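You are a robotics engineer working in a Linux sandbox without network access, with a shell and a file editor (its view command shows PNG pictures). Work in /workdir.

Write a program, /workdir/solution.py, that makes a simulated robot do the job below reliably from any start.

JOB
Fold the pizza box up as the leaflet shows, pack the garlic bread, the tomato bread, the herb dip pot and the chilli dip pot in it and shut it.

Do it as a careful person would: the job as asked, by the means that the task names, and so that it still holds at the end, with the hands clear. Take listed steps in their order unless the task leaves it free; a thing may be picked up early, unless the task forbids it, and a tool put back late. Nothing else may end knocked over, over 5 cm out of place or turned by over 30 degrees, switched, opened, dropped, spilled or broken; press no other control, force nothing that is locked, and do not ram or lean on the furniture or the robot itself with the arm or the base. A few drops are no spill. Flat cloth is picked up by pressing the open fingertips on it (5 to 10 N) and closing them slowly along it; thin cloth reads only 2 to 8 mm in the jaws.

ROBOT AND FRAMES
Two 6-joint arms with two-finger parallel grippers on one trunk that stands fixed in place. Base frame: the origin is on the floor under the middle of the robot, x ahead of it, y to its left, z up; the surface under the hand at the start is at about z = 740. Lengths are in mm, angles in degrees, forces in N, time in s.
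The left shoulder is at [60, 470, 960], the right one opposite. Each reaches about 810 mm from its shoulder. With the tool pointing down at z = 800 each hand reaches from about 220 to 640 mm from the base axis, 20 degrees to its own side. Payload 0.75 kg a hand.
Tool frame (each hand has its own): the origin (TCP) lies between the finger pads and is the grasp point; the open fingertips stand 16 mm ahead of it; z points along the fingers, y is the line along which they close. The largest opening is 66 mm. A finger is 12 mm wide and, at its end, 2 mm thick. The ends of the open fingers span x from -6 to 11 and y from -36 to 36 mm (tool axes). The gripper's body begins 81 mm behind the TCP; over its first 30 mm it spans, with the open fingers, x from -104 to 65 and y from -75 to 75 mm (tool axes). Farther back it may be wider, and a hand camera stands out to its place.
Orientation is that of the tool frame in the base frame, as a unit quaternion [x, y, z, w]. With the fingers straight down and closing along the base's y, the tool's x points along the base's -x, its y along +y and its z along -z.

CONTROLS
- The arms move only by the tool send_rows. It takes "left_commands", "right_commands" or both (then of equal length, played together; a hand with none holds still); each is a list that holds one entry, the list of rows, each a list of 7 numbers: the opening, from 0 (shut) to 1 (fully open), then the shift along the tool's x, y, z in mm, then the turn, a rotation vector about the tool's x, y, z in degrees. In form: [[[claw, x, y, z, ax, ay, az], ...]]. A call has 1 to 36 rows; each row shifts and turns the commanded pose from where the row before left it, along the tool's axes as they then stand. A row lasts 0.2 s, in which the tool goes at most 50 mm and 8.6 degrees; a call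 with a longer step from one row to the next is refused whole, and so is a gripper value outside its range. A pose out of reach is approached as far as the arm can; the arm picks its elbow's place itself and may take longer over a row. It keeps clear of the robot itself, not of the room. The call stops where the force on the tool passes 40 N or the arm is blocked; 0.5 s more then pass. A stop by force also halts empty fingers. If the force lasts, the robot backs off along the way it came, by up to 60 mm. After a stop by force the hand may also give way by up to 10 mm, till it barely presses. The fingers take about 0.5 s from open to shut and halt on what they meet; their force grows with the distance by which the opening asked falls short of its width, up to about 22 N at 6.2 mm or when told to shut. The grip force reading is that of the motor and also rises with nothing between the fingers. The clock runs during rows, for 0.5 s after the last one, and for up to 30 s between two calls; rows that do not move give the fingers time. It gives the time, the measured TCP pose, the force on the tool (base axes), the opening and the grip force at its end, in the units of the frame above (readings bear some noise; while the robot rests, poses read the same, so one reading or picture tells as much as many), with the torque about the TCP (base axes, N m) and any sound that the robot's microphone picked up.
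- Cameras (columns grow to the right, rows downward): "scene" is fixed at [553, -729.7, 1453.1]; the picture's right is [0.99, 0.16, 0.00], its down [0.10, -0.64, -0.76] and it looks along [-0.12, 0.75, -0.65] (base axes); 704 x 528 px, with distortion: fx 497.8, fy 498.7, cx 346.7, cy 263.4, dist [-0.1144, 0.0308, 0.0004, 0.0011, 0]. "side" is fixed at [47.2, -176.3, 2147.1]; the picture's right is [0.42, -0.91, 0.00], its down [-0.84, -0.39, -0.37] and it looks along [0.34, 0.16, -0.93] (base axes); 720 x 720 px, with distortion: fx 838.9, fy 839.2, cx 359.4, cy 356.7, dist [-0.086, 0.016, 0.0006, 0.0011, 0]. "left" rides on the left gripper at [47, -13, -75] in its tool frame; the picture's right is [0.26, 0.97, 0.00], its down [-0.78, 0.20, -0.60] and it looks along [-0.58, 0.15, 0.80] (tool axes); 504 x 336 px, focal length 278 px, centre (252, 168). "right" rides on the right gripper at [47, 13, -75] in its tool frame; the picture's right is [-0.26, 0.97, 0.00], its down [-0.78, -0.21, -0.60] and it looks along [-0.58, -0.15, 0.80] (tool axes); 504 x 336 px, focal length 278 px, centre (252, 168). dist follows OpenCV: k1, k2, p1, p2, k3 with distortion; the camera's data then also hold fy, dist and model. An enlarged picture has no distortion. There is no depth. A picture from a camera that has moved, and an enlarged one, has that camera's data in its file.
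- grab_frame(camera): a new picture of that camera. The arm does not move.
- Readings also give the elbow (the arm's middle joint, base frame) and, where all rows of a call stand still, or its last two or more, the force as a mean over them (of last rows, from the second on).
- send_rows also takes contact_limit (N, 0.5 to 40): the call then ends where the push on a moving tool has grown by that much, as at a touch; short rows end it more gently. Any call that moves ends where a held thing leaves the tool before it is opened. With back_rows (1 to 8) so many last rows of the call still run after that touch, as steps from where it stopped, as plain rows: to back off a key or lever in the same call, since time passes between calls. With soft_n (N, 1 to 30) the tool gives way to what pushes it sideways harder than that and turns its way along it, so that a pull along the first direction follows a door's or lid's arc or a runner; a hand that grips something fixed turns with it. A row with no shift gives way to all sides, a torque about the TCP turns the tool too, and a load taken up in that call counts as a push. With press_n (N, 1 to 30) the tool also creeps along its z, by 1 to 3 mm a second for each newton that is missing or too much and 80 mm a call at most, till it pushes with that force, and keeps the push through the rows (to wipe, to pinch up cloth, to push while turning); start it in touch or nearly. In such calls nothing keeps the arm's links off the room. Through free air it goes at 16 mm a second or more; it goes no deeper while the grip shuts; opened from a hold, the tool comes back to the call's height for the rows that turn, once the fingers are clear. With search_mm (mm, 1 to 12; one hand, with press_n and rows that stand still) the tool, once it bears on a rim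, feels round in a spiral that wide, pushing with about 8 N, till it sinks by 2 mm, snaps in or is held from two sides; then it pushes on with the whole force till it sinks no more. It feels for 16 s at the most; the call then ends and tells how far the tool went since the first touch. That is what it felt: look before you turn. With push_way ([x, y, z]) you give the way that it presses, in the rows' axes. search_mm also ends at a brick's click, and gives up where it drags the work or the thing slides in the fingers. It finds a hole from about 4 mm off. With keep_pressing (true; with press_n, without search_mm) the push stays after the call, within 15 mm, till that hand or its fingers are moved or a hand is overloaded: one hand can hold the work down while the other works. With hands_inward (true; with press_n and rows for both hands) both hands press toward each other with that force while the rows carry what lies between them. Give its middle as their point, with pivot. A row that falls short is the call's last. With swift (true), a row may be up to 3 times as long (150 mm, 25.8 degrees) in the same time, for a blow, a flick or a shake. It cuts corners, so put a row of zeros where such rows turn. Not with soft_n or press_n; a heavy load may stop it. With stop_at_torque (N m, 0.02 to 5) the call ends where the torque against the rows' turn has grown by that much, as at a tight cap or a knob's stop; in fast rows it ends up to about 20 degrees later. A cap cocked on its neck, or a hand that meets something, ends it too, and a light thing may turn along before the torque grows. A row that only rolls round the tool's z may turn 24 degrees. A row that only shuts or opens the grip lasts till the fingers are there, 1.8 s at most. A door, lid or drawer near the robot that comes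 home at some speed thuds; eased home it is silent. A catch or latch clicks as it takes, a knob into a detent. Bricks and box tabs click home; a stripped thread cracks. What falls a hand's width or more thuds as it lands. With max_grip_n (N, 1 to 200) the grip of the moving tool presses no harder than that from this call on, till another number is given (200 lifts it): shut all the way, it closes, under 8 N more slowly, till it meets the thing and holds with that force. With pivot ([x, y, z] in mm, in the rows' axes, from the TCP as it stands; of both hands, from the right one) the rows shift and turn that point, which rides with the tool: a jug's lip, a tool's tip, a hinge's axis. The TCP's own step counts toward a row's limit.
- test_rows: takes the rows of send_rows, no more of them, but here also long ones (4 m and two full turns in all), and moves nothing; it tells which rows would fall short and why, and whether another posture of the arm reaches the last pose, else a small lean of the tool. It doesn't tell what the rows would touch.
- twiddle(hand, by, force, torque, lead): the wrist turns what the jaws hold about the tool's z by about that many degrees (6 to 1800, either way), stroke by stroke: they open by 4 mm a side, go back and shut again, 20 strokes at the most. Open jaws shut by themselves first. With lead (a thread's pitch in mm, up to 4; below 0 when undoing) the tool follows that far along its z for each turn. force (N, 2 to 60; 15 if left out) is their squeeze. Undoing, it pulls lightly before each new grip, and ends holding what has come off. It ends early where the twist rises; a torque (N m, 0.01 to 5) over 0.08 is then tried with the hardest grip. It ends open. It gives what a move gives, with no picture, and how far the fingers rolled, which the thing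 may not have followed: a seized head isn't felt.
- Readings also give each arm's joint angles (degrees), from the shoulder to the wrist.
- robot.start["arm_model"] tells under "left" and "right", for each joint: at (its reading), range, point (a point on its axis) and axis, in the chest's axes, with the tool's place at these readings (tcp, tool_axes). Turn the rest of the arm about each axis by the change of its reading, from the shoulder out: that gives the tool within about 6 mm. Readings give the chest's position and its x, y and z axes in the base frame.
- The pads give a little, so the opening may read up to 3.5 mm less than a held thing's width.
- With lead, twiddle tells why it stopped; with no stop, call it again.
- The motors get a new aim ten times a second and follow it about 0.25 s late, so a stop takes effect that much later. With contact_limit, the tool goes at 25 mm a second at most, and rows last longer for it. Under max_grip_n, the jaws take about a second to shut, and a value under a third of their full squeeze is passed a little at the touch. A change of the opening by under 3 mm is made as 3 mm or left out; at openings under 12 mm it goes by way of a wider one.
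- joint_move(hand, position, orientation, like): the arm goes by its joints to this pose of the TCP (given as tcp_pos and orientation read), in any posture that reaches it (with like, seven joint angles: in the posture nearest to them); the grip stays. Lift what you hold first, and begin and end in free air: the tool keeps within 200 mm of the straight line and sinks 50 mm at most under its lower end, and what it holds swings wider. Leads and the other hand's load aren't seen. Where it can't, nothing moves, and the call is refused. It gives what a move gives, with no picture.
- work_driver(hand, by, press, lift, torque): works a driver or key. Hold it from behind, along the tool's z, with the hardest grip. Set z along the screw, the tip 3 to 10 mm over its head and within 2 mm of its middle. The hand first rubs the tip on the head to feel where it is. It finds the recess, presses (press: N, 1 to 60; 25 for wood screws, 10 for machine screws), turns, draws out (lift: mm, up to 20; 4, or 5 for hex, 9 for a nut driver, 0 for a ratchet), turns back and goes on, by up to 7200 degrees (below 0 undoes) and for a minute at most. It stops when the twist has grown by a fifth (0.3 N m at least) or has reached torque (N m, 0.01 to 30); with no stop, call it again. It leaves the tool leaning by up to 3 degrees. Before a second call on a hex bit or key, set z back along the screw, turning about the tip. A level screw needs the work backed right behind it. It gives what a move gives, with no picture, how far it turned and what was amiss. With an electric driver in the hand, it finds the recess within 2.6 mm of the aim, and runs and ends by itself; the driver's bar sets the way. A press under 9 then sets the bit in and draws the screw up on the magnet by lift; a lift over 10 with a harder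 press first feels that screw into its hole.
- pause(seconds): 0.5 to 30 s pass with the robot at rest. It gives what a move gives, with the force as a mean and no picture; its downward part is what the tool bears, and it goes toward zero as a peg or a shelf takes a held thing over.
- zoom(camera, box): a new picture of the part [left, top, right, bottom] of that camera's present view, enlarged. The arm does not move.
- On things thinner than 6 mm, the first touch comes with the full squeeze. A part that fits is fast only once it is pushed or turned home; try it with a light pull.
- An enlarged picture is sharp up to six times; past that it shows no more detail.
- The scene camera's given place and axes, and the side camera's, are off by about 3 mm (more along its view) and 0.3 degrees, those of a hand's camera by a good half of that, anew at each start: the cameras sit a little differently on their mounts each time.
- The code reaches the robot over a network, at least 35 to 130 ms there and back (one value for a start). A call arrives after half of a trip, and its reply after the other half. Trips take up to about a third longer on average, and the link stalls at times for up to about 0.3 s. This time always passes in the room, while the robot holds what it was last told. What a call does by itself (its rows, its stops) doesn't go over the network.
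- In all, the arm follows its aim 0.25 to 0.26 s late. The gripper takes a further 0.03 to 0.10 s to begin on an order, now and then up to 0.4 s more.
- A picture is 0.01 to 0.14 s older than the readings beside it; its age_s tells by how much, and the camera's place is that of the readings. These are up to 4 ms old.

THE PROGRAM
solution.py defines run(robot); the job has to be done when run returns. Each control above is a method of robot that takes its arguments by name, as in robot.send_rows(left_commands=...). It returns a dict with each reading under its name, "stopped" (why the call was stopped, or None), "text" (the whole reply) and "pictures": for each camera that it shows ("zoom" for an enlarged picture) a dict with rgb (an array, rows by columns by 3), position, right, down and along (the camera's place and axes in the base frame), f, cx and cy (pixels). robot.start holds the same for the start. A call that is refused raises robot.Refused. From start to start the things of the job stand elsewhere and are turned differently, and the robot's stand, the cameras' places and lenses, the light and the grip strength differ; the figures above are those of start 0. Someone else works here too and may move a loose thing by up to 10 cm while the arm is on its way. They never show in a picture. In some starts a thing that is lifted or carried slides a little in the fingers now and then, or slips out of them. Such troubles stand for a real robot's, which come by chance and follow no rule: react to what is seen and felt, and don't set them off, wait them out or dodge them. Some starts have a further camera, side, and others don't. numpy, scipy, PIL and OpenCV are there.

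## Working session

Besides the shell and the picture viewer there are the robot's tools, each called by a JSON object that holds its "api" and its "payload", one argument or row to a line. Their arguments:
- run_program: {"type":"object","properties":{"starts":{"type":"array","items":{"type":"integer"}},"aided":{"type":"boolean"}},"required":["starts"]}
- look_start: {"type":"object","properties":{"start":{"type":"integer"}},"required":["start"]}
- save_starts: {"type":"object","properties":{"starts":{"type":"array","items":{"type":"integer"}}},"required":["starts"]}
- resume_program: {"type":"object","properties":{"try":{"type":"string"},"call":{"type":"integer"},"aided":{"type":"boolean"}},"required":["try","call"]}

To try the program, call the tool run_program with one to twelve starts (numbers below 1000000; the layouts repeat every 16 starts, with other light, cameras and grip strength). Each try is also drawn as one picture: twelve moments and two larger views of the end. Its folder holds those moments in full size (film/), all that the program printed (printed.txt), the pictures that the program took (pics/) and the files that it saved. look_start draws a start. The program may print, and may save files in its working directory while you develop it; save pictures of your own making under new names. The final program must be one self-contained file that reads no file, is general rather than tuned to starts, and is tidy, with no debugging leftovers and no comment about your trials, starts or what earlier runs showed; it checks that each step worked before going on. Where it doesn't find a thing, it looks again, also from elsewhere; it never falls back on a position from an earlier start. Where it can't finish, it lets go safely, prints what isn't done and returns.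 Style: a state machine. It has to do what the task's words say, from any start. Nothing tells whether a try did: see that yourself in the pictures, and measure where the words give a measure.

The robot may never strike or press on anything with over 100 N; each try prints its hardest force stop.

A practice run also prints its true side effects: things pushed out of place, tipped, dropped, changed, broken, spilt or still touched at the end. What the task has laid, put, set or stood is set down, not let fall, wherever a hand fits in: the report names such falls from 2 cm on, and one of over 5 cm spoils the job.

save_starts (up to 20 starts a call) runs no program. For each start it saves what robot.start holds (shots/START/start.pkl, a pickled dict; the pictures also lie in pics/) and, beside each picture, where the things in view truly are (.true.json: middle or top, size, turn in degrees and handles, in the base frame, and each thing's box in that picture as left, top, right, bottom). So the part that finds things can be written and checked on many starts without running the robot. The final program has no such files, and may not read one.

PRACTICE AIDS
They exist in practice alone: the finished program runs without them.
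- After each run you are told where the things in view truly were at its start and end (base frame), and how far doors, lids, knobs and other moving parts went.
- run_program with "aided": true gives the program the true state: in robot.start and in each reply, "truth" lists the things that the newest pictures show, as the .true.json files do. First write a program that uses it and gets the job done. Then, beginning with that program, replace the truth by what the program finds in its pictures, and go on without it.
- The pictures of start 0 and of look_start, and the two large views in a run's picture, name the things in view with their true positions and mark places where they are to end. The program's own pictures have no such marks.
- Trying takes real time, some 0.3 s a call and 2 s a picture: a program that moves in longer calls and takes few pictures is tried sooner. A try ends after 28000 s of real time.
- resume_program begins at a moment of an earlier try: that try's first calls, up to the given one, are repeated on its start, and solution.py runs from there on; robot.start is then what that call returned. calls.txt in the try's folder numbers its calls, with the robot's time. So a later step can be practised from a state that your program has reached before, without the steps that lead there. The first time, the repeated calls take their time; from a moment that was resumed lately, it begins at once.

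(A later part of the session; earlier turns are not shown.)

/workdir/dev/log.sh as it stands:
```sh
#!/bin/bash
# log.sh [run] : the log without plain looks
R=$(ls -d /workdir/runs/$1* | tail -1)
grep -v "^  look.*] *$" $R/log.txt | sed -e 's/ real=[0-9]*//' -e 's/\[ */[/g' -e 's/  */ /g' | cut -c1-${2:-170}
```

{"api": "run_program", "payload": {
  "starts": [1,2,3,4,5,6],
  "aided": true
}}

```text
start 1: the program ran to its end; ended at 1645 s after 743 calls; force stops 0; side effects: none; picture: runs/095_start1/film.png
truly, at the start (base frame, mm): pizza box middle [366.0, 99.0, 741.0], turned 173.0 degrees; garlic bread middle [299.0, 477.0, 750.0], turned -86.0 degrees; pizza box inside top [366.0, 98.0, 743.0], turned 173.0 degrees; tomato bread middle [551.0, 505.0, 750.0], turned -66.0 degrees; herb dip pot middle [448.0, -315.0, 751.0], turned -81.0 degrees; chilli dip pot middle [648.0, -183.0, 751.0], turned -80.0 degrees; pizza box lid middle [337.0, -135.0, 741.0], turned to 0.0 degrees (shut 90.0, open 0.0); pizza box back wall middle [351.0, -20.0, 741.0], turned to -0.0 degrees (shut 90.0, open 0.0); pizza box right lid wing middle [232.0, -125.0, 741.0], turned to 0.0 degrees (shut 90.0, open 0.0); pizza box left lid wing middle [442.0, -151.0, 741.0], turned to 0.0 degrees (shut 90.0, open 0.0); pizza box right back ear middle [237.0, -6.0, 741.0], turned to 0.0 degrees (shut 90.0, open 0.0); pizza box left back ear middle [466.0, -34.0, 741.0], turned to 0.0 degrees (shut 90.0, open 0.0); pizza box inner wall middle [387.0, 273.0, 741.0], turned to 0.0 degrees (shut 90.0, open 0.0); pizza box lid flap middle [324.0, -245.0, 741.0], turned to 0.0 degrees (shut 90.0, open 0.0); pizza box wall top middle [384.0, 247.0, 741.0], turned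 to -0.0 degrees (shut 90.0, open 0.0); pizza box front wall middle [380.0, 219.0, 741.0], turned to -0.0 degrees (shut 90.0, open 0.0)
truly, at the end (base frame, mm): pizza box middle [374.0, 57.0, 741.0], turned -178.0 degrees; garlic bread middle [299.0, 477.0, 750.0], turned -86.0 degrees; pizza box inside top [374.0, 55.0, 743.0], turned -178.0 degrees; tomato bread middle [551.0, 505.0, 750.0], turned -66.0 degrees; herb dip pot middle [536.0, -279.0, 751.0], turned -84.0 degrees; chilli dip pot middle [648.0, -183.0, 751.0], turned -80.0 degrees; pizza box left back ear middle [441.0, -34.0, 766.0], turned to 90.2 degrees (shut 90.0, open 0.0); pizza box left side middle [466.0, 60.0, 766.0], turned to 89.1 degrees (shut 90.0, open 0.0); pizza box left lid wing middle [463.0, -164.0, 809.0], turned to 102.5 degrees (shut 90.0, open 0.0); pizza box back wall middle [377.0, -62.0, 750.0], turned to 21.6 degrees (shut 90.0, open 0.0); pizza box lid middle [380.0, -170.0, 791.0], turned to -1.3 degrees (shut 90.0, open 0.0); pizza box right back ear middle [313.0, -38.0, 765.0], turned to 89.0 degrees (shut 90.0, open 0.0); pizza box left front ear middle [434.0, 152.0, 766.0], turned to 89.6 degrees (shut 90.0, open 0.0); pizza box wall top middle [371.0, 151.0, 790.0], turned to 87.6 degrees (shut 90.0, open 0.0); pump barrel middle [355.0, -492.0, 794.0], turned -90.0 degrees; pump plunger middle [355.0, -438.0, 811.0], turned -90.0 degrees
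truly, parts that move: pizza box lid turns from 90 (shut) to 0 (open) degrees: 0 at the start, -6.5 to 8.6 on the way, -1.3 at the end; pizza box back wall turns from 90 (shut) to 0 (open) degrees: -0 at the start, -0.2 to 85.1 on the way, 21.6 at the end; pizza box right lid wing turns from 90 (shut) to 0 (open) degrees: 0 at the start, 0 to 169.2 on the way, 97.2 at the end; pizza box left lid wing turns from 90 (shut) to 0 (open) degrees: 0 at the start, 0 to 172 on the way, 102.5 at the end; pizza box right back ear turns from 90 (shut) to 0 (open) degrees: 0 at the start, -48.4 to 152.8 on the way, 89 at the end; pizza box left back ear turns from 90 (shut) to 0 (open) degrees: 0 at the start, -23.3 to 154.7 on the way, 90.2 at the end; pizza box inner wall turns from 90 (shut) to 0 (open) degrees: 0 at the start, -1.3 to 105.5 on the way, 91.5 at the end; pizza box lid flap turns from 90 (shut) to 0 (open) degrees: 0 at the start, -22.4 to 126.1 on the way, 74 at the end
While folding the ears in: stopped in row 6 (left hand): the held thing left the tool; the commanded pose is now the measured one
While raising the front wall: the box does not look as expected
While packing: there is no place for the box that suits the next move
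While packing: there is no place for the box that suits the next move
While packing: there is no place for the box that suits the next move
HALT

start 2: the program ran to its end; ended at 1238 s after 561 calls; force stops 1, the hardest at 40 N; side effects: none; picture: runs/095_start2/film.png
truly, at the start (base frame, mm): pizza box middle [411.0, 154.0, 741.0], turned 159.0 degrees; garlic bread middle [466.0, 466.0, 750.0], turned -105.0 degrees; pizza box inside top [410.0, 153.0, 743.0], turned 159.0 degrees; tomato bread middle [671.0, 419.0, 750.0], turned -102.0 degrees; herb dip pot middle [401.0, -296.0, 751.0], turned -76.0 degrees; chilli dip pot middle [588.0, -284.0, 751.0], turned -108.0 degrees; pizza box wall top middle [463.0, 293.0, 741.0], turned to 0.0 degrees (shut 90.0, open 0.0); pizza box inner wall middle [472.0, 318.0, 741.0], turned to 0.0 degrees (shut 90.0, open 0.0); pizza box front wall middle [453.0, 267.0, 741.0], turned to -0.0 degrees (shut 90.0, open 0.0); pizza box right front ear middle [346.0, 309.0, 741.0], turned to -0.0 degrees (shut 90.0, open 0.0); pizza box lid middle [328.0, -67.0, 741.0], turned to 0.0 degrees (shut 90.0, open 0.0); pizza box left front ear middle [562.0, 228.0, 741.0], turned to -0.0 degrees (shut 90.0, open 0.0); pizza box back wall middle [369.0, 41.0, 741.0], turned to -0.0 degrees (shut 90.0, open 0.0); pizza box left lid wing middle [426.0, -107.0, 741.0], turned to 0.0 degrees (shut 90.0, open 0.0); pizza box right lid wing middle [228.0, -33.0, 741.0], turned to 0.0 degrees (shut 90.0, open 0.0); pizza box left back ear middle [477.0, 1.0, 741.0], turned to 0.0 degrees (shut 90.0, open 0.0)
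truly, at the end (base frame, mm): pizza box middle [398.0, 139.0, 741.0], turned -180.0 degrees; garlic bread middle [466.0, 466.0, 750.0], turned -105.0 degrees; pizza box inside top [398.0, 138.0, 743.0], turned -180.0 degrees; tomato bread middle [671.0, 419.0, 750.0], turned -102.0 degrees; herb dip pot middle [401.0, -341.0, 751.0], turned -86.0 degrees; chilli dip pot middle [588.0, -284.0, 751.0], turned -108.0 degrees; pump barrel middle [355.0, -492.0, 794.0], turned -90.0 degrees; pump plunger middle [355.0, -438.0, 811.0], turned -90.0 degrees; pump barrel middle [355.0, -382.0, 794.0], turned -90.0 degrees; pump plunger middle [355.0, -548.0, 811.0], turned -90.0 degrees; pizza box inner wall middle [398.0, 258.0, 807.0], turned to -7.3 degrees (shut 90.0, open 0.0); pizza box wall top middle [398.0, 266.0, 781.0], turned to 65.1 degrees (shut 90.0, open 0.0); pizza box right front ear middle [334.0, 232.0, 768.0], turned to 90.0 degrees (shut 90.0, open 0.0); pizza box front wall middle [398.0, 252.0, 760.0], turned to 49.2 degrees (shut 90.0, open 0.0); sauce jar middle [520.0, -545.0, 780.0], turned -93.0 degrees; pump lid middle [511.0, -416.0, 768.0], turned -86.0 degrees
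truly, parts that move: pizza box wall top turns from 90 (shut) to 0 (open) degrees: 0 at the start, -0.1 to 158.7 on the way, 65.1 at the end; pizza box inner wall turns from 90 (shut) to 0 (open) degrees: 0 at the start, -38.7 to 128.6 on the way, -7.3 at the end; pizza box front wall turns from 90 (shut) to 0 (open) degrees: -0 at the start, -5.5 to 90.6 on the way, 49.2 at the end; pizza box right front ear turns from 90 (shut) to 0 (open) degrees: -0 at the start, -39.6 to 152.7 on the way, 90 at the end; pizza box lid turns from 90 (shut) to 0 (open) degrees: 0 at the start, -0.3 to 0.7 on the way, -0.3 at the end; pizza box left front ear turns from 90 (shut) to 0 (open) degrees: -0 at the start, -24.1 to 152.9 on the way, 90.3 at the end; pizza box back wall turns from 90 (shut) to 0 (open) degrees: -0 at the start, -0.8 to 2.7 on the way, 0.2 at the end; pizza box left lid wing turns from 90 (shut) to 0 (open) degrees: 0 at the start, 0 to 0.4 on the way, 0.4 at the end
While locking the inner wall: the tabs have not clicked home
While locking the inner wall: the inner wall has not gone in
While locking the inner wall: stopped in row 26 (left hand): the held thing left the tool; the commanded pose is now the measured one
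While locking the inner wall: the box does not look as expected
Not done: locking the inner wall, raising back wall and lid, folding wings and flap, lifting the lid off the table, packing, bringing the lid over, shutting the lid, the last check

start 3: the program ran to its end; ended at 1061 s after 492 calls; force stops 1, the hardest at 40 N; side effects: pizza is still touched; pizza front is still touched; pizza inner is still touched; picture: runs/095_start3/film.png
truly, at the start (base frame, mm): pizza box middle [485.0, 182.0, 741.0], turned -176.0 degrees; garlic bread middle [350.0, 481.0, 750.0], turned -114.0 degrees; pizza box inside top [486.0, 181.0, 743.0], turned -176.0 degrees; tomato bread middle [637.0, 473.0, 750.0], turned -93.0 degrees; herb dip pot middle [395.0, -296.0, 751.0], turned -83.0 degrees; chilli dip pot middle [642.0, -185.0, 751.0], turned -112.0 degrees; pizza box right lid wing middle [396.0, -64.0, 741.0], turned to 0.0 degrees (shut 90.0, open 0.0); pizza box right back ear middle [378.0, 54.0, 741.0], turned to 0.0 degrees (shut 90.0, open 0.0); pizza box lid middle [502.0, -54.0, 741.0], turned to 0.0 degrees (shut 90.0, open 0.0); pizza box lid flap middle [509.0, -164.0, 741.0], turned to 0.0 degrees (shut 90.0, open 0.0); pizza box back wall middle [494.0, 62.0, 741.0], turned to -0.0 degrees (shut 90.0, open 0.0); pizza box right front ear middle [362.0, 296.0, 741.0], turned to -0.0 degrees (shut 90.0, open 0.0); pizza box right side middle [370.0, 174.0, 741.0], turned to 0.0 degrees (shut 90.0, open 0.0); pizza box left lid wing middle [607.0, -49.0, 741.0], turned to 0.0 degrees (shut 90.0, open 0.0); pizza box front wall middle [477.0, 303.0, 741.0], turned to -0.0 degrees (shut 90.0, open 0.0); pizza box wall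 top middle [475.0, 330.0, 741.0], turned to -0.0 degrees (shut 90.0, open 0.0)
truly, at the end (base frame, mm): pizza box middle [375.0, 140.0, 741.0], turned -178.0 degrees; garlic bread middle [350.0, 481.0, 750.0], turned -114.0 degrees; pizza box inside top [375.0, 138.0, 743.0], turned -178.0 degrees; tomato bread middle [637.0, 473.0, 750.0], turned -93.0 degrees; herb dip pot middle [419.0, -318.0, 751.0], turned -90.0 degrees; chilli dip pot middle [642.0, -185.0, 751.0], turned -112.0 degrees; pizza box front wall middle [372.0, 237.0, 766.0], turned to 89.6 degrees (shut 90.0, open 0.0); pizza box wall top middle [372.0, 237.0, 793.0], turned to -1.4 degrees (shut 90.0, open 0.0); pizza box inner wall middle [372.0, 233.0, 820.0], turned to 12.2 degrees (shut 90.0, open 0.0); pizza box back wall middle [378.0, 19.0, 741.0], turned to 0.2 degrees (shut 90.0, open 0.0); pizza box left front ear middle [437.0, 235.0, 769.0], turned to 90.7 degrees (shut 90.0, open 0.0); pizza box right front ear middle [308.0, 230.0, 767.0], turned to 91.6 degrees (shut 90.0, open 0.0); pizza box right back ear middle [311.0, 45.0, 767.0], turned to 89.3 degrees (shut 90.0, open 0.0); pizza box left back ear middle [444.0, 47.0, 768.0], turned to 87.5 degrees (shut 90.0, open 0.0); pizza box right side middle [281.0, 137.0, 766.0], turned to 86.1 degrees (shut 90.0, open 0.0); pizza box left side middle [469.0, 142.0, 765.0], turned to 83.9 degrees (shut 90.0, open 0.0)
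truly, parts that move: pizza box right lid wing turns from 90 (shut) to 0 (open) degrees: 0 at the start, 0 to 0.4 on the way, 0.4 at the end; pizza box right back ear turns from 90 (shut) to 0 (open) degrees: 0 at the start, -32.9 to 152.7 on the way, 89.3 at the end; pizza box lid turns from 90 (shut) to 0 (open) degrees: 0 at the start, -0.2 to 0 on the way, -0.1 at the end; pizza box lid flap turns from 90 (shut) to 0 (open) degrees: 0 at the start, 0 to 0.8 on the way, 0.8 at the end; pizza box back wall turns from 90 (shut) to 0 (open) degrees: -0 at the start, -2.2 to 0.3 on the way, 0.2 at the end; pizza box right front ear turns from 90 (shut) to 0 (open) degrees: -0 at the start, -32.9 to 154.8 on the way, 91.6 at the end; pizza box right side turns from 90 (shut) to 0 (open) degrees: 0 at the start, 0 to 147.9 on the way, 86.1 at the end; pizza box left lid wing turns from 90 (shut) to 0 (open) degrees: 0 at the start, 0 to 0.8 on the way, 0.7 at the end
While locking the inner wall: right hand out of reach, approached as far as the arm can: row 3 (row 3: joint 2 at its end (1 is at the shoulder); short by 10.0 mm and 1.0 degrees)
While locking the inner wall: right hand out of reach, approached as far as the arm can: row 1 (row 1: the arm would meet the robot's body; short by 8.0 mm and 1.0 degrees)
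While locking the inner wall: right hand out of reach, approached as far as the arm can: row 8 (row 8: the arm would meet the robot's body; short by 12.0 mm and 1.0 degrees)
While drawing back: right hand out of reach, approached as far as the arm can: row 3 (row 3: the arm would meet the robot's body; short by 9.0 mm and 0.0 degrees)
While locking the inner wall: stopped in row 9 (left hand): the force on the tool passed its limit at 40 N (the readings are from after the stop); the commanded pose is now the measured one
While locking the inner wall: the inner wall has not gone in
HALT

start 4: the program ran to its end; ended at 1017 s after 465 calls; force stops 0; side effects: pizza is still touched; picture: runs/095_start4/film.png
truly, at the start (base frame, mm): pizza box middle [422.0, 91.0, 741.0], turned 175.0 degrees; garlic bread middle [334.0, 348.0, 750.0], turned -77.0 degrees; pizza box inside top [422.0, 89.0, 743.0], turned 175.0 degrees; tomato bread middle [469.0, 378.0, 750.0], turned -99.0 degrees; herb dip pot middle [525.0, -312.0, 751.0], turned -84.0 degrees; chilli dip pot middle [648.0, -255.0, 751.0], turned -120.0 degrees; pizza box right lid wing middle [296.0, -139.0, 741.0], turned to 0.0 degrees (shut 90.0, open 0.0); pizza box right back ear middle [297.0, -19.0, 741.0], turned to 0.0 degrees (shut 90.0, open 0.0); pizza box lid middle [402.0, -145.0, 741.0], turned to 0.0 degrees (shut 90.0, open 0.0); pizza box back wall middle [412.0, -30.0, 741.0], turned to -0.0 degrees (shut 90.0, open 0.0); pizza box lid flap middle [392.0, -255.0, 741.0], turned to 0.0 degrees (shut 90.0, open 0.0); pizza box left lid wing middle [507.0, -157.0, 741.0], turned to 0.0 degrees (shut 90.0, open 0.0); pizza box right side middle [307.0, 101.0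, 741.0], turned to 0.0 degrees (shut 90.0, open 0.0); pizza box left back ear middle [527.0, -39.0, 741.0], turned to 0.0 degrees (shut 90.0, open 0.0); pizza box right front ear middle [317.0, 223.0, 741.0], turned to -0.0 degrees (shut 90.0, open 0.0); pizza box front wall middle [432.0, 211.0, 741.0], turned to -0.0 degrees (shut 90.0, open 0.0)
truly, at the end (base frame, mm): pizza box middle [377.0, 55.0, 741.0], turned 178.0 degrees; garlic bread middle [334.0, 348.0, 750.0], turned -77.0 degrees; pizza box inside top [377.0, 53.0, 743.0], turned 178.0 degrees; tomato bread middle [469.0, 378.0, 750.0], turned -99.0 degrees; herb dip pot middle [525.0, -312.0, 751.0], turned -84.0 degrees; chilli dip pot middle [648.0, -255.0, 751.0], turned -120.0 degrees; pizza box back wall middle [373.0, -66.0, 741.0], turned to 0.1 degrees (shut 90.0, open 0.0); pizza box right back ear middle [307.0, -38.0, 767.0], turned to 86.4 degrees (shut 90.0, open 0.0); pizza box left back ear middle [440.0, -42.0, 767.0], turned to 88.0 degrees (shut 90.0, open 0.0); pizza box right side middle [284.0, 58.0, 766.0], turned to 85.5 degrees (shut 90.0, open 0.0); pizza box left side middle [471.0, 52.0, 766.0], turned to 85.6 degrees (shut 90.0, open 0.0); pizza box right front ear middle [316.0, 151.0, 768.0], turned to 89.1 degrees (shut 90.0, open 0.0); pizza box left front ear middle [445.0, 146.0, 768.0], turned to 90.0 degrees (shut 90.0, open 0.0); pizza box lid middle [369.0, -181.0, 742.0], turned to -0.1 degrees (shut 90.0, open 0.0); pizza box inner wall middle [384.0, 229.0, 747.0], turned to -1.4 degrees (shut 90.0, open 0.0); pizza box front wall middle [382.0, 176.0, 741.0], turned to -0.0 degrees (shut 90.0, open 0.0)
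truly, parts that move: pizza box right lid wing turns from 90 (shut) to 0 (open) degrees: 0 at the start, 0 to 0.3 on the way, 0.2 at the end; pizza box right back ear turns from 90 (shut) to 0 (open) degrees: 0 at the start, -28.2 to 148.5 on the way, 86.4 at the end; pizza box lid turns from 90 (shut) to 0 (open) degrees: 0 at the start, -0.2 to 0 on the way, -0.1 at the end; pizza box back wall turns from 90 (shut) to 0 (open) degrees: -0 at the start, -0 to 0.3 on the way, 0.1 at the end; pizza box lid flap turns from 90 (shut) to 0 (open) degrees: 0 at the start, 0 to 0.2 on the way, 0.2 at the end; pizza box left lid wing turns from 90 (shut) to 0 (open) degrees: 0 at the start, 0 to 0.3 on the way, 0.3 at the end; pizza box right side turns from 90 (shut) to 0 (open) degrees: 0 at the start, 0 to 146.9 on the way, 85.5 at the end; pizza box left back ear turns from 90 (shut) to 0 (open) degrees: 0 at the start, -25.8 to 150.1 on the way, 88 at the end
While raising the front wall: the box does not look as expected
While raising the front wall: the box does not look as expected
While raising the front wall: the box does not look as expected
While raising the front wall: the box does not look as expected
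While raising the front wall: the box does not look as expected
HALT

start 5: the program ran to its end; ended at 593 s after 276 calls; force stops 0; side effects: pizza lid is still touched; picture: runs/095_start5/film.png
truly, at the start (base frame, mm): pizza box middle [481.0, 116.0, 741.0], turned -179.0 degrees; garlic bread middle [457.0, 434.0, 750.0], turned -86.0 degrees; pizza box inside top [481.0, 114.0, 743.0], turned -179.0 degrees; tomato bread middle [592.0, 399.0, 750.0], turned -94.0 degrees; herb dip pot middle [540.0, -309.0, 751.0], turned -72.0 degrees; chilli dip pot middle [693.0, -250.0, 751.0], turned -72.0 degrees; pizza box right back ear middle [368.0, -7.0, 741.0], turned to 0.0 degrees (shut 90.0, open 0.0); pizza box right lid wing middle [380.0, -126.0, 741.0], turned to 0.0 degrees (shut 90.0, open 0.0); pizza box back wall middle [483.0, -5.0, 741.0], turned to -0.0 degrees (shut 90.0, open 0.0); pizza box lid middle [486.0, -120.0, 741.0], turned to 0.0 degrees (shut 90.0, open 0.0); pizza box right front ear middle [363.0, 236.0, 741.0], turned to -0.0 degrees (shut 90.0, open 0.0); pizza box right side middle [365.0, 114.0, 741.0], turned to 0.0 degrees (shut 90.0, open 0.0); pizza box front wall middle [479.0, 237.0, 741.0], turned to -0.0 degrees (shut 90.0, open 0.0); pizza box wall top middle [478.0, 264.0, 741.0], turned to -0.0 degrees (shut 90.0, open 0.0); pizza box inner wall middle [478.0, 291.0, 741.0], turned to 0.0 degrees (shut 90.0, open 0.0); pizza box lid flap middle [488.0, -231.0, 741.0], turned to 0.0 degrees (shut 90.0, open 0.0)
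truly, at the end (base frame, mm): pizza box middle [408.0, 131.0, 742.0], turned -175.0 degrees; garlic bread middle [457.0, 434.0, 750.0], turned -86.0 degrees; pizza box inside top [408.0, 129.0, 743.0], turned -175.0 degrees; tomato bread middle [592.0, 399.0, 750.0], turned -94.0 degrees; herb dip pot middle [540.0, -309.0, 751.0], turned -72.0 degrees; chilli dip pot middle [693.0, -250.0, 751.0], turned -72.0 degrees; pizza box lid flap middle [436.0, -215.0, 742.0], turned to 0.4 degrees (shut 90.0, open 0.0); pizza box right front ear middle [298.0, 244.0, 765.0], turned to -16.0 degrees (shut 90.0, open 0.0); pizza box lid middle [427.0, -104.0, 741.0], turned to 0.0 degrees (shut 90.0, open 0.0); pizza box right lid wing middle [322.0, -116.0, 742.0], turned to 0.4 degrees (shut 90.0, open 0.0); pizza box left lid wing middle [533.0, -99.0, 742.0], turned to 0.3 degrees (shut 90.0, open 0.0); pizza box wall top middle [396.0, 279.0, 742.0], turned to -0.1 degrees (shut 90.0, open 0.0); pizza box front wall middle [399.0, 252.0, 742.0], turned to 0.1 degrees (shut 90.0, open 0.0); pizza box inner wall middle [394.0, 306.0, 742.0], turned to -0.0 degrees (shut 90.0, open 0.0); pizza box right side middle [316.0, 124.0, 766.0], turned to 86.6 degrees (shut 90.0, open 0.0); pizza box back wall middle [418.0, 11.0, 742.0], turned to -0.0 degrees (shut 90.0, open 0.0)
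truly, parts that move: pizza box right back ear turns from 90 (shut) to 0 (open) degrees: 0 at the start, -35.8 to 0 on the way, -16.2 at the end; pizza box right lid wing turns from 90 (shut) to 0 (open) degrees: 0 at the start, 0 to 0.4 on the way, 0.4 at the end; pizza box back wall turns from 90 (shut) to 0 (open) degrees: -0 at the start, -0.1 to 0.1 on the way, -0 at the end; pizza box lid turns from 90 (shut) to 0 (open) degrees: 0 at the start, -0.1 to 0 on the way, 0 at the end; pizza box right front ear turns from 90 (shut) to 0 (open) degrees: -0 at the start, -35.8 to 0.1 on the way, -16 at the end; pizza box right side turns from 90 (shut) to 0 (open) degrees: 0 at the start, 0 to 148.6 on the way, 86.6 at the end; pizza box front wall turns from 90 (shut) to 0 (open) degrees: -0 at the start, -0 to 0.6 on the way, 0.1 at the end; pizza box wall top turns from 90 (shut) to 0 (open) degrees: -0 at the start, -0.1 to -0 on the way, -0.1 at the end
While folding the ears in: the box does not look as expected
While folding the ears in: the box does not look as expected
While folding the ears in: the box does not look as expected
While folding the ears in: the box does not look as expected
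While folding the ears in: the box does not look as expected
HALT

start 6: the program ran to its end; ended at 1542 s after 709 calls; force stops 0; side effects: none; picture: runs/095_start6/film.png
truly, at the start (base frame, mm): pizza box middle [474.0, 84.0, 741.0], turned 155.0 degrees; garlic bread middle [414.0, 384.0, 750.0], turned -88.0 degrees; pizza box inside top [474.0, 83.0, 743.0], turned 155.0 degrees; tomato bread middle [621.0, 368.0, 750.0], turned -78.0 degrees; herb dip pot middle [651.0, -157.0, 751.0], turned -111.0 degrees; chilli dip pot middle [659.0, -254.0, 751.0], turned -135.0 degrees; pizza box right front ear middle [420.0, 244.0, 741.0], turned to -0.0 degrees (shut 90.0, open 0.0); pizza box wall top middle [536.0, 219.0, 741.0], turned to -0.0 degrees (shut 90.0, open 0.0); pump plunger middle [455.0, -548.0, 811.0], turned -90.0 degrees; pizza box inner wall middle [547.0, 244.0, 741.0], turned to 0.0 degrees (shut 90.0, open 0.0); pizza box front wall middle [525.0, 194.0, 741.0], turned to -0.0 degrees (shut 90.0, open 0.0); drip tray middle [410.0, -735.0, 749.0], turned -88.0 degrees; pizza box right side middle [369.0, 133.0, 741.0], turned to 0.0 degrees (shut 90.0, open 0.0); pump barrel middle [455.0, -492.0, 794.0], turned -90.0 degrees; pizza box left front ear middle [630.0, 147.0, 741.0], turned to -0.0 degrees (shut 90.0, open 0.0); pump plunger middle [455.0, -438.0, 811.0], turned -90.0 degrees
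truly, at the end (base frame, mm): pizza box middle [419.0, 215.0, 741.0], turned -179.0 degrees; garlic bread middle [453.0, 242.0, 753.0], turned -179.0 degrees; pizza box inside top [419.0, 213.0, 743.0], turned -179.0 degrees; tomato bread middle [382.0, 240.0, 753.0], turned 1.0 degrees; herb dip pot middle [457.0, 167.0, 754.0], turned -50.0 degrees; chilli dip pot middle [388.0, 162.0, 754.0], turned -75.0 degrees; pump barrel middle [455.0, -492.0, 794.0], turned -90.0 degrees; pump plunger middle [455.0, -438.0, 811.0], turned -90.0 degrees; pump barrel middle [455.0, -382.0, 794.0], turned -90.0 degrees; pizza box wall top middle [417.0, 308.0, 790.0], turned to 83.7 degrees (shut 90.0, open 0.0); pizza box right front ear middle [355.0, 307.0, 765.0], turned to 89.6 degrees (shut 90.0, open 0.0); pump plunger middle [455.0, -548.0, 811.0], turned -90.0 degrees; pizza box front wall middle [417.0, 312.0, 766.0], turned to 89.4 degrees (shut 90.0, open 0.0); pizza box inner wall middle [417.0, 305.0, 767.0], turned to 95.3 degrees (shut 90.0, open 0.0); pizza box lid flap middle [417.0, 300.0, 766.0], turned to 86.2 degrees (shut 90.0, open 0.0); pizza box left front ear middle [480.0, 309.0, 766.0], turned to 89.6 degrees (shut 90.0, open 0.0)
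truly, parts that move: pizza box right front ear turns from 90 (shut) to 0 (open) degrees: -0 at the start, -48.7 to 150.6 on the way, 89.6 at the end; pizza box wall top turns from 90 (shut) to 0 (open) degrees: -0 at the start, -0 to 97.4 on the way, 83.7 at the end; pizza box inner wall turns from 90 (shut) to 0 (open) degrees: 0 at the start, -1.4 to 106.5 on the way, 95.3 at the end; pizza box front wall turns from 90 (shut) to 0 (open) degrees: -0 at the start, -0.1 to 90.5 on the way, 89.4 at the end; pizza box right side turns from 90 (shut) to 0 (open) degrees: 0 at the start, 0 to 151.7 on the way, 91 at the end; pizza box left front ear turns from 90 (shut) to 0 (open) degrees: -0 at the start, -22.5 to 152.6 on the way, 89.6 at the end; pizza box lid flap turns from 90 (shut) to 0 (open) degrees: 0 at the start, -22.1 to 125.6 on the way, 86.2 at the end; pizza box lid turns from 90 (shut) to 0 (open) degrees: 0 at the start, -6.6 to 93.6 on the way, 93.6 at the end
While folding the ears in: stopped in row 5 (left hand): the held thing left the tool; the commanded pose is now the measured one
The box is folded, packed and shut.
```

```bash
cd /workdir; for s in 4 5; do echo "=== $s"; dev/log.sh 095_start$s 170 | grep -B7 -A9 -m1 "^While"; done; grep -h "^== " runs/095_start6/log.txt | tail -1
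```

```text
=== 4
== raise_front @308 t=684
 w 60.4 51.7 51.7
 look 324 l 0.95/194 [372.8 62. -0.3] err [-3.2 1. -0.3] WT 6/14 IW 9/-1
== raise_front @324 t=714
 look 329 l 0.96/25 [373.3 61.9 -0.3] err [-2.7 0.9 -0.3] WT 6/14 IW 9/-1
 w 0.0
 look 339 l 0.46/76 [374.2 97.2 -0.7] err [-2.8 38.2 0.3] FW 32/-0 WT 12 IW 15/-2
While raising the front wall: the box does not look as expected
 at look < inspect < raise_front
 snap 341 trouble [377. 59. -1.] tip 0 fW 86 FW -0 IW -2 BW 0 lid -0
 look 355 * 0.92/579 [372.7 60. -1.1] err [-3.3 1. -0.1] FW 0 WT 9 IW 6
== raise_front @355 t=782
 look 359 l 0.96/26 [373.5 60.7 -0.9] err [-2.5 1.7 0.1] IW 4/-1
 w 0.0
 look 370 l 0.46/73 [373.2 92.3 -0.9] err [-2.8 34.3 0.1] FW 30/-0 WT 9 IW 15/-2
While raising the front wall: the box does not look as expected
 at look < inspect < raise_front
=== 5
 look 160 l 0.95/206 [404.2 119.7 6.9] err [-4.8 -5.3 -0.1] fW 59/57
== raise_walls @160 t=336
 miss [7.5 2.8 1.9] F [11.7 -4.9 11.2]
 look 173 l 0.91/177 [403.8 120. 7.2] err [-4.2 -5. 0.2] fW 86/85 fFE -9 fBE -10/-9
== raise_walls @173 t=375
== fold_ears @173 t=375
slide [403.8 120. 7.2] to [401. 125. 0.]
While folding the ears in: the box does not look as expected
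 at look < hover < prepare < turn_ear < fold_ears
 snap 196 trouble [402. 129. 3.] tip 0 FW 0 WT -0 IW -0 BW -0 lid -0 fWg 0 flap 0
== fold_ears @210 t=455
While folding the ears in: the box does not look as expected
 at look < hover < prepare < turn_ear < fold_ears
 snap 216 trouble [403. 129. 3.] tip 0 FW 0 WT -0 IW -0 BW -0 lid -0 fWg 0 flap 0
== fold_ears @230 t=497
While folding the ears in: the box does not look as expected
 at look < hover < prepare < turn_ear < fold_ears
== check @704 t=1522 real=933
```

```bash
cd /workdir; ls; wc -l src/*.py; ls runs | tail -12; ls backup
```

```text
__pycache__
backup
build.sh
dev
exp
old
pics
runs
shots
solution.py
src
start0
t1.py
t2.py
t3.py
t4.py
t5.py
t6.py
t7.py
t8.py
t9.py
   163 src/a_geom.py
    99 src/b_cam.py
   298 src/c_box.py
   138 src/d_room.py
   276 src/e_arm.py
   333 src/f_work.py
   406 src/g_fold.py
   358 src/m_job.py
  2071 total
089_start0
090_start0
091_start0
092_start0
093_start0
094_start0
095_start1
095_start2
095_start3
095_start4
095_start5
095_start6
src_064
src_075
src_083
src_089
src_094
```

```bash
cd /workdir; cat src/f_work.py
```

```text
# ------------------------------------------------- planning, looking and holding

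# A move that one arm may make in several postures. `options` lists (cost, posture), `way(posture, box)`
# gives its stations in the room, and the balls from index `shun` on have to keep clear of the box.
Move = namedtuple("Move", "arm options way shun but", defaults=(FINGERS, None))
Choice = namedtuple("Choice", "score room posture balls")
Hold = namedtuple("Hold", "hand spot gap force options")
NO_CHOICE = Choice(-np.inf, -1, None, None)
TOUCHING = len(RADII) - 1
# The share of the way by which dragged card stays behind the fingers.
SLIP = 0.12


def across(out, leans=(0, 8, 16, 24, 32)):
    """Postures that close along `out`, with the wrist leaning to either side."""
    return [(0.6 * abs(lean), turn(out, lean) @ axes(s * cross(out, Z)))
            for s in (1, -1) for lean in sorted({*leans, *(-x for x in leans)})]


def on_box(arm, options, way, shun=FINGERS):
    """A move whose stations are given in the box's frame."""
    return Move(arm, options, lambda posture, box: box.place(way(posture)), shun)


def corner_lift(R):
    """How much higher than its lowest corner the middle of a leaning fingertip is."""
    return 5.5 * abs(R[2, 0]) * Z


HOLDS = {
    "lid's end": Hold("right", vec(0, -300, 3), 50, 20, [(0.3 * lean + 6 * (s > 0), axes(s * Y, -lean * Y))
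                                                         for s in (1, -1) for lean in (10, 20, 30)]),
    "front": Hold("left", vec(0, 170, 3), 50, 20, [(0, axes(s * Y, 15 * Y)) for s in (1, -1)]),
    "floor from behind": Hold("right", vec(0, -55, 2), 12, 18, [(0.3 * t, turn(Y, -t) @ axes(-Y, -lean * Y))
                                                                for lean in (25, 32, 39) for t in (0, 10, 20)]),
    "floor from the front": Hold("left", vec(0, -60, 3.5), 0, 20, [(c, turn(X, -38) @ R) for c, R in across(Y, (0, 8))]),
    "lid": Hold("left", vec(0, -155, 0), 10, 18, [(0.3 * abs(lean - 40), axes(-Y, lean * Y)) for lean in (35, 40, 45)]),
}


class Worker:
    """What the robot knows of box and room, and the moves that all steps of the job share."""

    def __init__(self, robot):
        self.rig = Rig(robot)
        self.left, self.right = self.rig.arms
        self.scene = View(robot.start["pictures"]["scene"])
        self.room = Room()
        self.box = None
        self.unsure = {}
        self.holding = None
        self.locked = False

    def other(self, arm):
        return self.right if arm is self.left else self.left

    def go(self, arm, *way, **options):
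        arm.move(*self.box.place(way), **options)

    # Planning

    def other_balls(self, arm):
        other = self.other(arm)
        return other.balls(other.aim, other.gap)

    def clearance(self, arm, q, gap, obstacles, shun=0, but=None):
        """The least distance of an arm from table, room, box and other arm."""
        balls, (surface, others) = arm.balls(q, gap), obstacles
        least = min(self.room.clearance(balls, RADII, but), (balls[:, 2] - RADII - TABLE)[FINGERS:].min())
        if surface is not None:
            least = min(least, (cdist(balls[shun:], surface).min(1) - RADII[shun:]).min())
        if others is not None:
            least = min(least, (cdist(balls, others) - RADII - RADII[:, None]).min())
        return least

    def choose(self, move, box, others):
        """The posture that leaves the most room, in the joints and around the arm, for its cost."""
        best, obstacles = NO_CHOICE, (box and box.surface(), others)
        for cost, posture in sorted(move.options, key=lambda option: option[0]):
            q, room = None, 22
            for station in move.way(posture, box):
                if room <= max(best.score + cost, 0):
                    break
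                q = move.arm.solve(station.p, station.R, q, rounds=2)
                if q is None:
                    room = -1
                    break
                room = min(room, np.degrees(min((q - LOW).min(), (HIGH - q).min(), q[4] - 0.09, 0.8 * (q[2] - 0.4))))
                gap = OPEN if station.gap is None else station.gap
                room = min(room, self.clearance(move.arm, q, gap, obstacles, move.shun, move.but) + 3)
            if room > max(best.score + cost, 0):
                best = Choice(room - cost, room, posture, move.arm.balls(q, gap))
        return best

    def posture_for(self, move):
        choice = self.choose(move, self.box, self.other_balls(move.arm))
        if choice is NO_CHOICE:
            raise Trouble(f"the {move.arm.name} arm has no room for its move")
        DEBUG(*(["   posture", move.arm.name, round(choice.room), round(choice.room - choice.score)] if choice.room < 12 else []))
        return choice.posture

    def swing(self, arm, goal, lowest=85):
        """Goes up, across and down to a station in the room, high enough to clear everything."""
        if not arm.push.any() and arm.is_astray():
            DEBUG("   astray", arm.name, arm.pose()[0] - arm.aimed()[0])
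            arm.resync()
        obstacles, best = (self.box and self.box.surface(), self.other_balls(arm)), (np.inf, None, None)
        gap = arm.gap if goal.gap is None else goal.gap
        for via, height in [(via, height) for via in (False, True) for height in range(lowest, 300, 45)]:
            ends = [self.above(arm, *arm.aimed(), height, arm.aim), self.above(arm, goal.p, goal.R, height, None)]
            if ends[0] is None or ends[1] is None:
                continue
            stops = [ends[0][1], *([self.home_joints(arm)] if via else []), ends[1][1]]
            way = stops[:1] + [q for a, b in zip(stops, stops[1:]) for q, _, _ in arm.sweep(a, b, gap, 1.3)]
            rooms = vec(*(min(self.clearance(arm, q, gap, obstacles), arm.pose_at(q)[0][2] - TABLE - 25) for q in way))
            steps = np.arange(len(way))
            lack = (np.minimum(np.minimum(rooms[0] + 3 * steps, rooms[-1] + 3 * steps[::-1]), 14) - rooms).max()
            if lack < best[0]:
                best = (lack, ends[0][0], stops)
            if lack < 1:
                break
        lack, top, stops = best
        DEBUG(*(["   swing", arm.name, "lacks", lack] if lack > 4 else []))
        if lack > 17:
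            raise Trouble(f"the {arm.name} arm has no free way to {np.round(goal.p)}")
        path = arm.line([At(top, push=NO_PUSH)])
        for a, b in zip([path[-1][0], *stops[1:]], stops[1:]):
            path += arm.sweep(a, b, gap)
        arm.trim = np.zeros(6)
        self.rig.play({arm: path + arm.line([At(goal.p)], start=path[-1])})

    @staticmethod
    def above(arm, p, R, height, like):
        """A place that the arm can reach at that height, over p if it can, and its joints there."""
        p = vec(p[0], p[1], max(p[2], TABLE + height))
        for back in range(0, 61, 12):
            place = p + back * unit((arm.shoulder - p) * [1, 1, 0])
            q = arm.solve(place, R, like)
            if q is not None and (q[2] > 0.35 or like is not None):
                return place, q
        return None

    @staticmethod
    def home_joints(arm):
        return arm.solve(vec(310, 440 * arm.side, TABLE + 260), axes(X))

    def is_parked(self, arm):
        return np.abs(arm.aim - self.home_joints(arm)).max() < 0.05

    def park(self, arm):
        if not self.is_parked(arm):
            self.swing(arm, At(*arm.pose_at(self.home_joints(arm)), OPEN), 130)

    def arrange(self, moves, inset, hold=None):
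        """Moves the box, if need be, to where the moves can be made, `inset` from the table's edge or more."""
        def rate(box):
            choices = [self.choose(self.hold_move(hold), box, None)] if hold else []
            for move in moves:
                if not any(choice is NO_CHOICE for choice in choices):
                    beside = hold and move.arm.name != HOLDS[hold].hand
                    choices.append(self.choose(move, box, choices[0].balls if beside else None))
            spare = min(self.room.clearance(box.surface()), 40)
            return (min(spare / 2, *(min(c.room, c.score / 2 + 2) for c in choices)),
                    spare / 4 + sum(min(c.room, 14) - 0.3 * (c.room - c.score) for c in choices))

        nearest = self.room.edge + inset
        for attempt in range(3):
            here = self.box
            room, score = rate(here) if here.origin[0] > nearest - 6 and abs(here.yaw) < 7 else (-1, -np.inf)
            if room > (5 if attempt == 0 else 2):
                return
            places = [here.at(x, y, 0) for x in max(nearest + 4, 375) + vec(0, 20, 45) for y in range(50, 250, 15)]
            rated = [(rate(box)[1] - 0.02 * np.linalg.norm(box.origin - here.origin), box)
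                     for box in places if self.can_slide(box)]
            gain, goal = max(rated + [(score + 3, here)], key=lambda pair: pair[0])
            if gain == -np.inf:
                raise NoRoom("there is no place for the box that suits the next move")
            if goal is here:
                return
            self.slide_box(goal)

    def can_slide(self, goal):
        """Whether the box, on its way there, keeps clear of what else is on the table."""
        rooms = [self.room.clearance(Box(self.box.state + t * (goal.state - self.box.state)).surface())
                 for t in (0, 0.33, 0.67, 1)]
        return min(rooms[1:3]) > min(rooms[0] - 2, 5) and rooms[3] > 8

    def slide_box(self, goal):
        """Takes the locked box along by its front wall. Before that it is dragged, by both hands if it has to turn."""
        DEBUG("slide", self.box.state[:3], "to", goal.state[:3])
        spots = {self.left: vec(0, 93, 27) if self.locked else vec(0, 30, CARD)}
        if not self.locked and abs(self.box.yaw - goal.yaw) > 4:
            spots[self.right] = vec(0, -250, CARD)
        self.release()
        self.park(self.right)
        ways, beyond = {}, Box(goal.state + (0 if self.locked else SLIP) * (goal.state - self.box.state))
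        for arm, spot in spots.items():
            def way(R, box):
                return [b.place([At(spot + corner_lift(R), R, 30 if self.locked else 50)])[0] for b in (box, beyond)]

            R = self.hover(Move(arm, across(Y) if self.locked else across(X) + across(Y), way))
            ways[arm] = start, end = way(R, self.box)
            if self.locked:
                arm.move(start)
                self.pinch(arm, "the front wall", 5)
            else:
                arm.move(At(start.p + 6 * Z), start._replace(step=3), At(push=-10 * Z))
        rows = 6 + int(max(np.linalg.norm(end.p - start.p) for start, end in ways.values()) / 7)
        self.rig.play({arm: arm.line([At(end.p, end.R, push=arm.push + (2 if self.locked else 5) * unit(end.p - start.p),
                                         rows=rows), At(rows=2)]) for arm, (start, end) in ways.items()})
        self.box = goal
        for arm, (start, _) in ways.items():
            arm.leave(start.gap)
        self.park(self.right)
        self.inspect(self.left, 25)

    # Looking

    def look(self, arm, leeway=4):
        """Brings the box up to date from a picture of a hand's camera."""
        seen = track([arm.view()], self.box, leeway, self.unsure)
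        DEBUG_LOOK(self, arm, seen, leeway)
        if seen.count / max(seen.share, 0.01) < 15 and leeway < 10:
            return
        if seen.share < 0.6:
            raise Trouble("the box does not look as expected")
        self.box, self.unsure = seen.box, {}

    def face(self, arm, target, heading, distance=290):
        """Brings a hand's camera to look down at a place in the room, along a level heading if it can."""
        def way(posture, box):
            spin, lean, farther = posture
            R = axes(turn(Z, spin) @ heading, lean * unit((arm.shoulder - target) * [1, 1, 0]))
            sight = R @ unit(vec(-0.5, 0.1 * arm.side, 0.85))
            return [At(target - (distance + farther) * sight + R @ vec(-44, 13 * arm.side, 89), R, OPEN)]

        move = Move(arm, [(abs(spin) / 5 + lean / 3 + farther / 10, (spin, lean, farther)) for lean in (0, 15, 30)
                          for spin in (0, 25, -25, 50, -50, 90, -90) for farther in (0, 60, 120)], way, 0)
        self.swing(arm, way(self.posture_for(move), self.box)[0])

    def inspect(self, arm, leeway=10, target=None):
        """Looks at the box from its own end of the table."""
        target = target or ((0, 80, 10) if arm is self.left else (0, -240, 10))
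        self.face(arm, self.box.P(*target), -arm.side * self.box.V, 290 if arm is self.left else 320)
        self.look(arm, leeway)

    def scene_view(self):
        view = View(self.rig.call("grab_frame", camera="scene")["pictures"]["scene"])
        view.doubt = vec(3, 3, 3)
        return view.placed(self.scene.p, self.scene.R)

    def find_box_again(self):
        """Looks for the box with both hands and the scene camera, doubting the creases last worked on."""
        self.park(self.left)
        self.park(self.right)
        views = [self.scene_view()]
        for arm, v in ((self.left, 40), (self.right, -150)):
            self.face(arm, self.box.P(0, v, 0), -arm.side * self.box.V, 400)
            views.append(arm.view())
            self.park(arm)
        doubted = {name: (angle, max(spread, 15)) for name, (angle, spread) in self.unsure.items()}
        seen = track(views, self.box, 25, doubted)
        if seen.share < 0.8:
            doubted = {**{name: (self.box[name], 15) for name in NAMES if self.box[name]}, **doubted}
            seen = max(seen, track(views, search_near(views, seen.box), 20, doubted), key=lambda s: s.count)
        DEBUG_LOOK(self, None, seen, 25, views)
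        self.box, self.unsure = seen.box, {}

    # Holding and getting ready

    def pinch(self, arm, what, least=0.8, **options):
        arm.grip(0, max_grip_n=200, **options)
        DEBUG("   pinch", what, arm.width())
        if arm.width() < least:
            raise Trouble(f"the {arm.name} hand has missed {what}")

    def hold_move(self, name):
        hold = HOLDS[name]
        return on_box(getattr(self.rig, hold.hand), hold.options, lambda R: [
            At(hold.spot + corner_lift(R) + up * Z, R, hold.gap) for up in (70, 0)])

    def hold(self, name):
        """Has one hand press a part of the box on the table."""
        self.release()
        move = self.hold_move(name)
        over, down = move.way(self.posture_for(move), self.box)
        self.swing(move.arm, over)
        self.holding = name
        move.arm.move(At(down.p + 5 * Z), down._replace(step=3), At(push=-HOLDS[name].force * Z))
        if name == "lid":
            self.box, self.unsure["base"] = self.box.folded({"back wall": 0, "lid": 0}), (6, 8)

    def release(self):
        if self.holding:
            name, self.holding = self.holding, None
            if name == "lid":
                self.box = self.box.folded({"base": 0})
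                self.unsure.pop("base", None)
                self.unsure.update({"back wall": (15, 12), "lid": (-2, 6)})
            getattr(self.rig, HOLDS[name].hand).leave(up=75)

    def hover(self, move, up=60):
        """Chooses a posture, goes over the move's first station and looks. Returns the posture."""
        posture = self.posture_for(move)
        first = move.way(posture, self.box)[0]
        self.swing(move.arm, first._replace(p=first.p + up * Z, gap=OPEN))
        self.look(move.arm, 10 if self.unsure else 4)
        first = move.way(posture, self.box)[0]
        move.arm.move(At(first.p + up * Z, first.R, first.gap))
        return posture

    def prepare(self, move, hold=None, inset=95, also=(), up=60):
        """Gets box and other hand ready for a move, and hovers over its first station."""
        self.arrange([move, *also], inset, hold)
        if hold != self.holding or not hold or self.choose(move, self.box, self.other_balls(move.arm)).room < 8:
            self.release()
            self.park(move.arm if hold else self.other(move.arm))
            if hold:
                self.hold(hold)
        return self.hover(move, up)

    def back_off(self):
        """After trouble: lets go of the box and draws both hands clear."""
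        for arm in self.rig.arms:
            p, R = arm.aimed()
            if not self.is_parked(arm):
                arm.move(At(gap=min(arm.width() + 16, OPEN), push=NO_PUSH, rows=3), max_grip_n=200)
                clear = self.above(arm, p - 45 * R[:, 2], R, 0, arm.aim)
                if clear:
                    arm.move(At(clear[0]), step=10)
        self.release()
```

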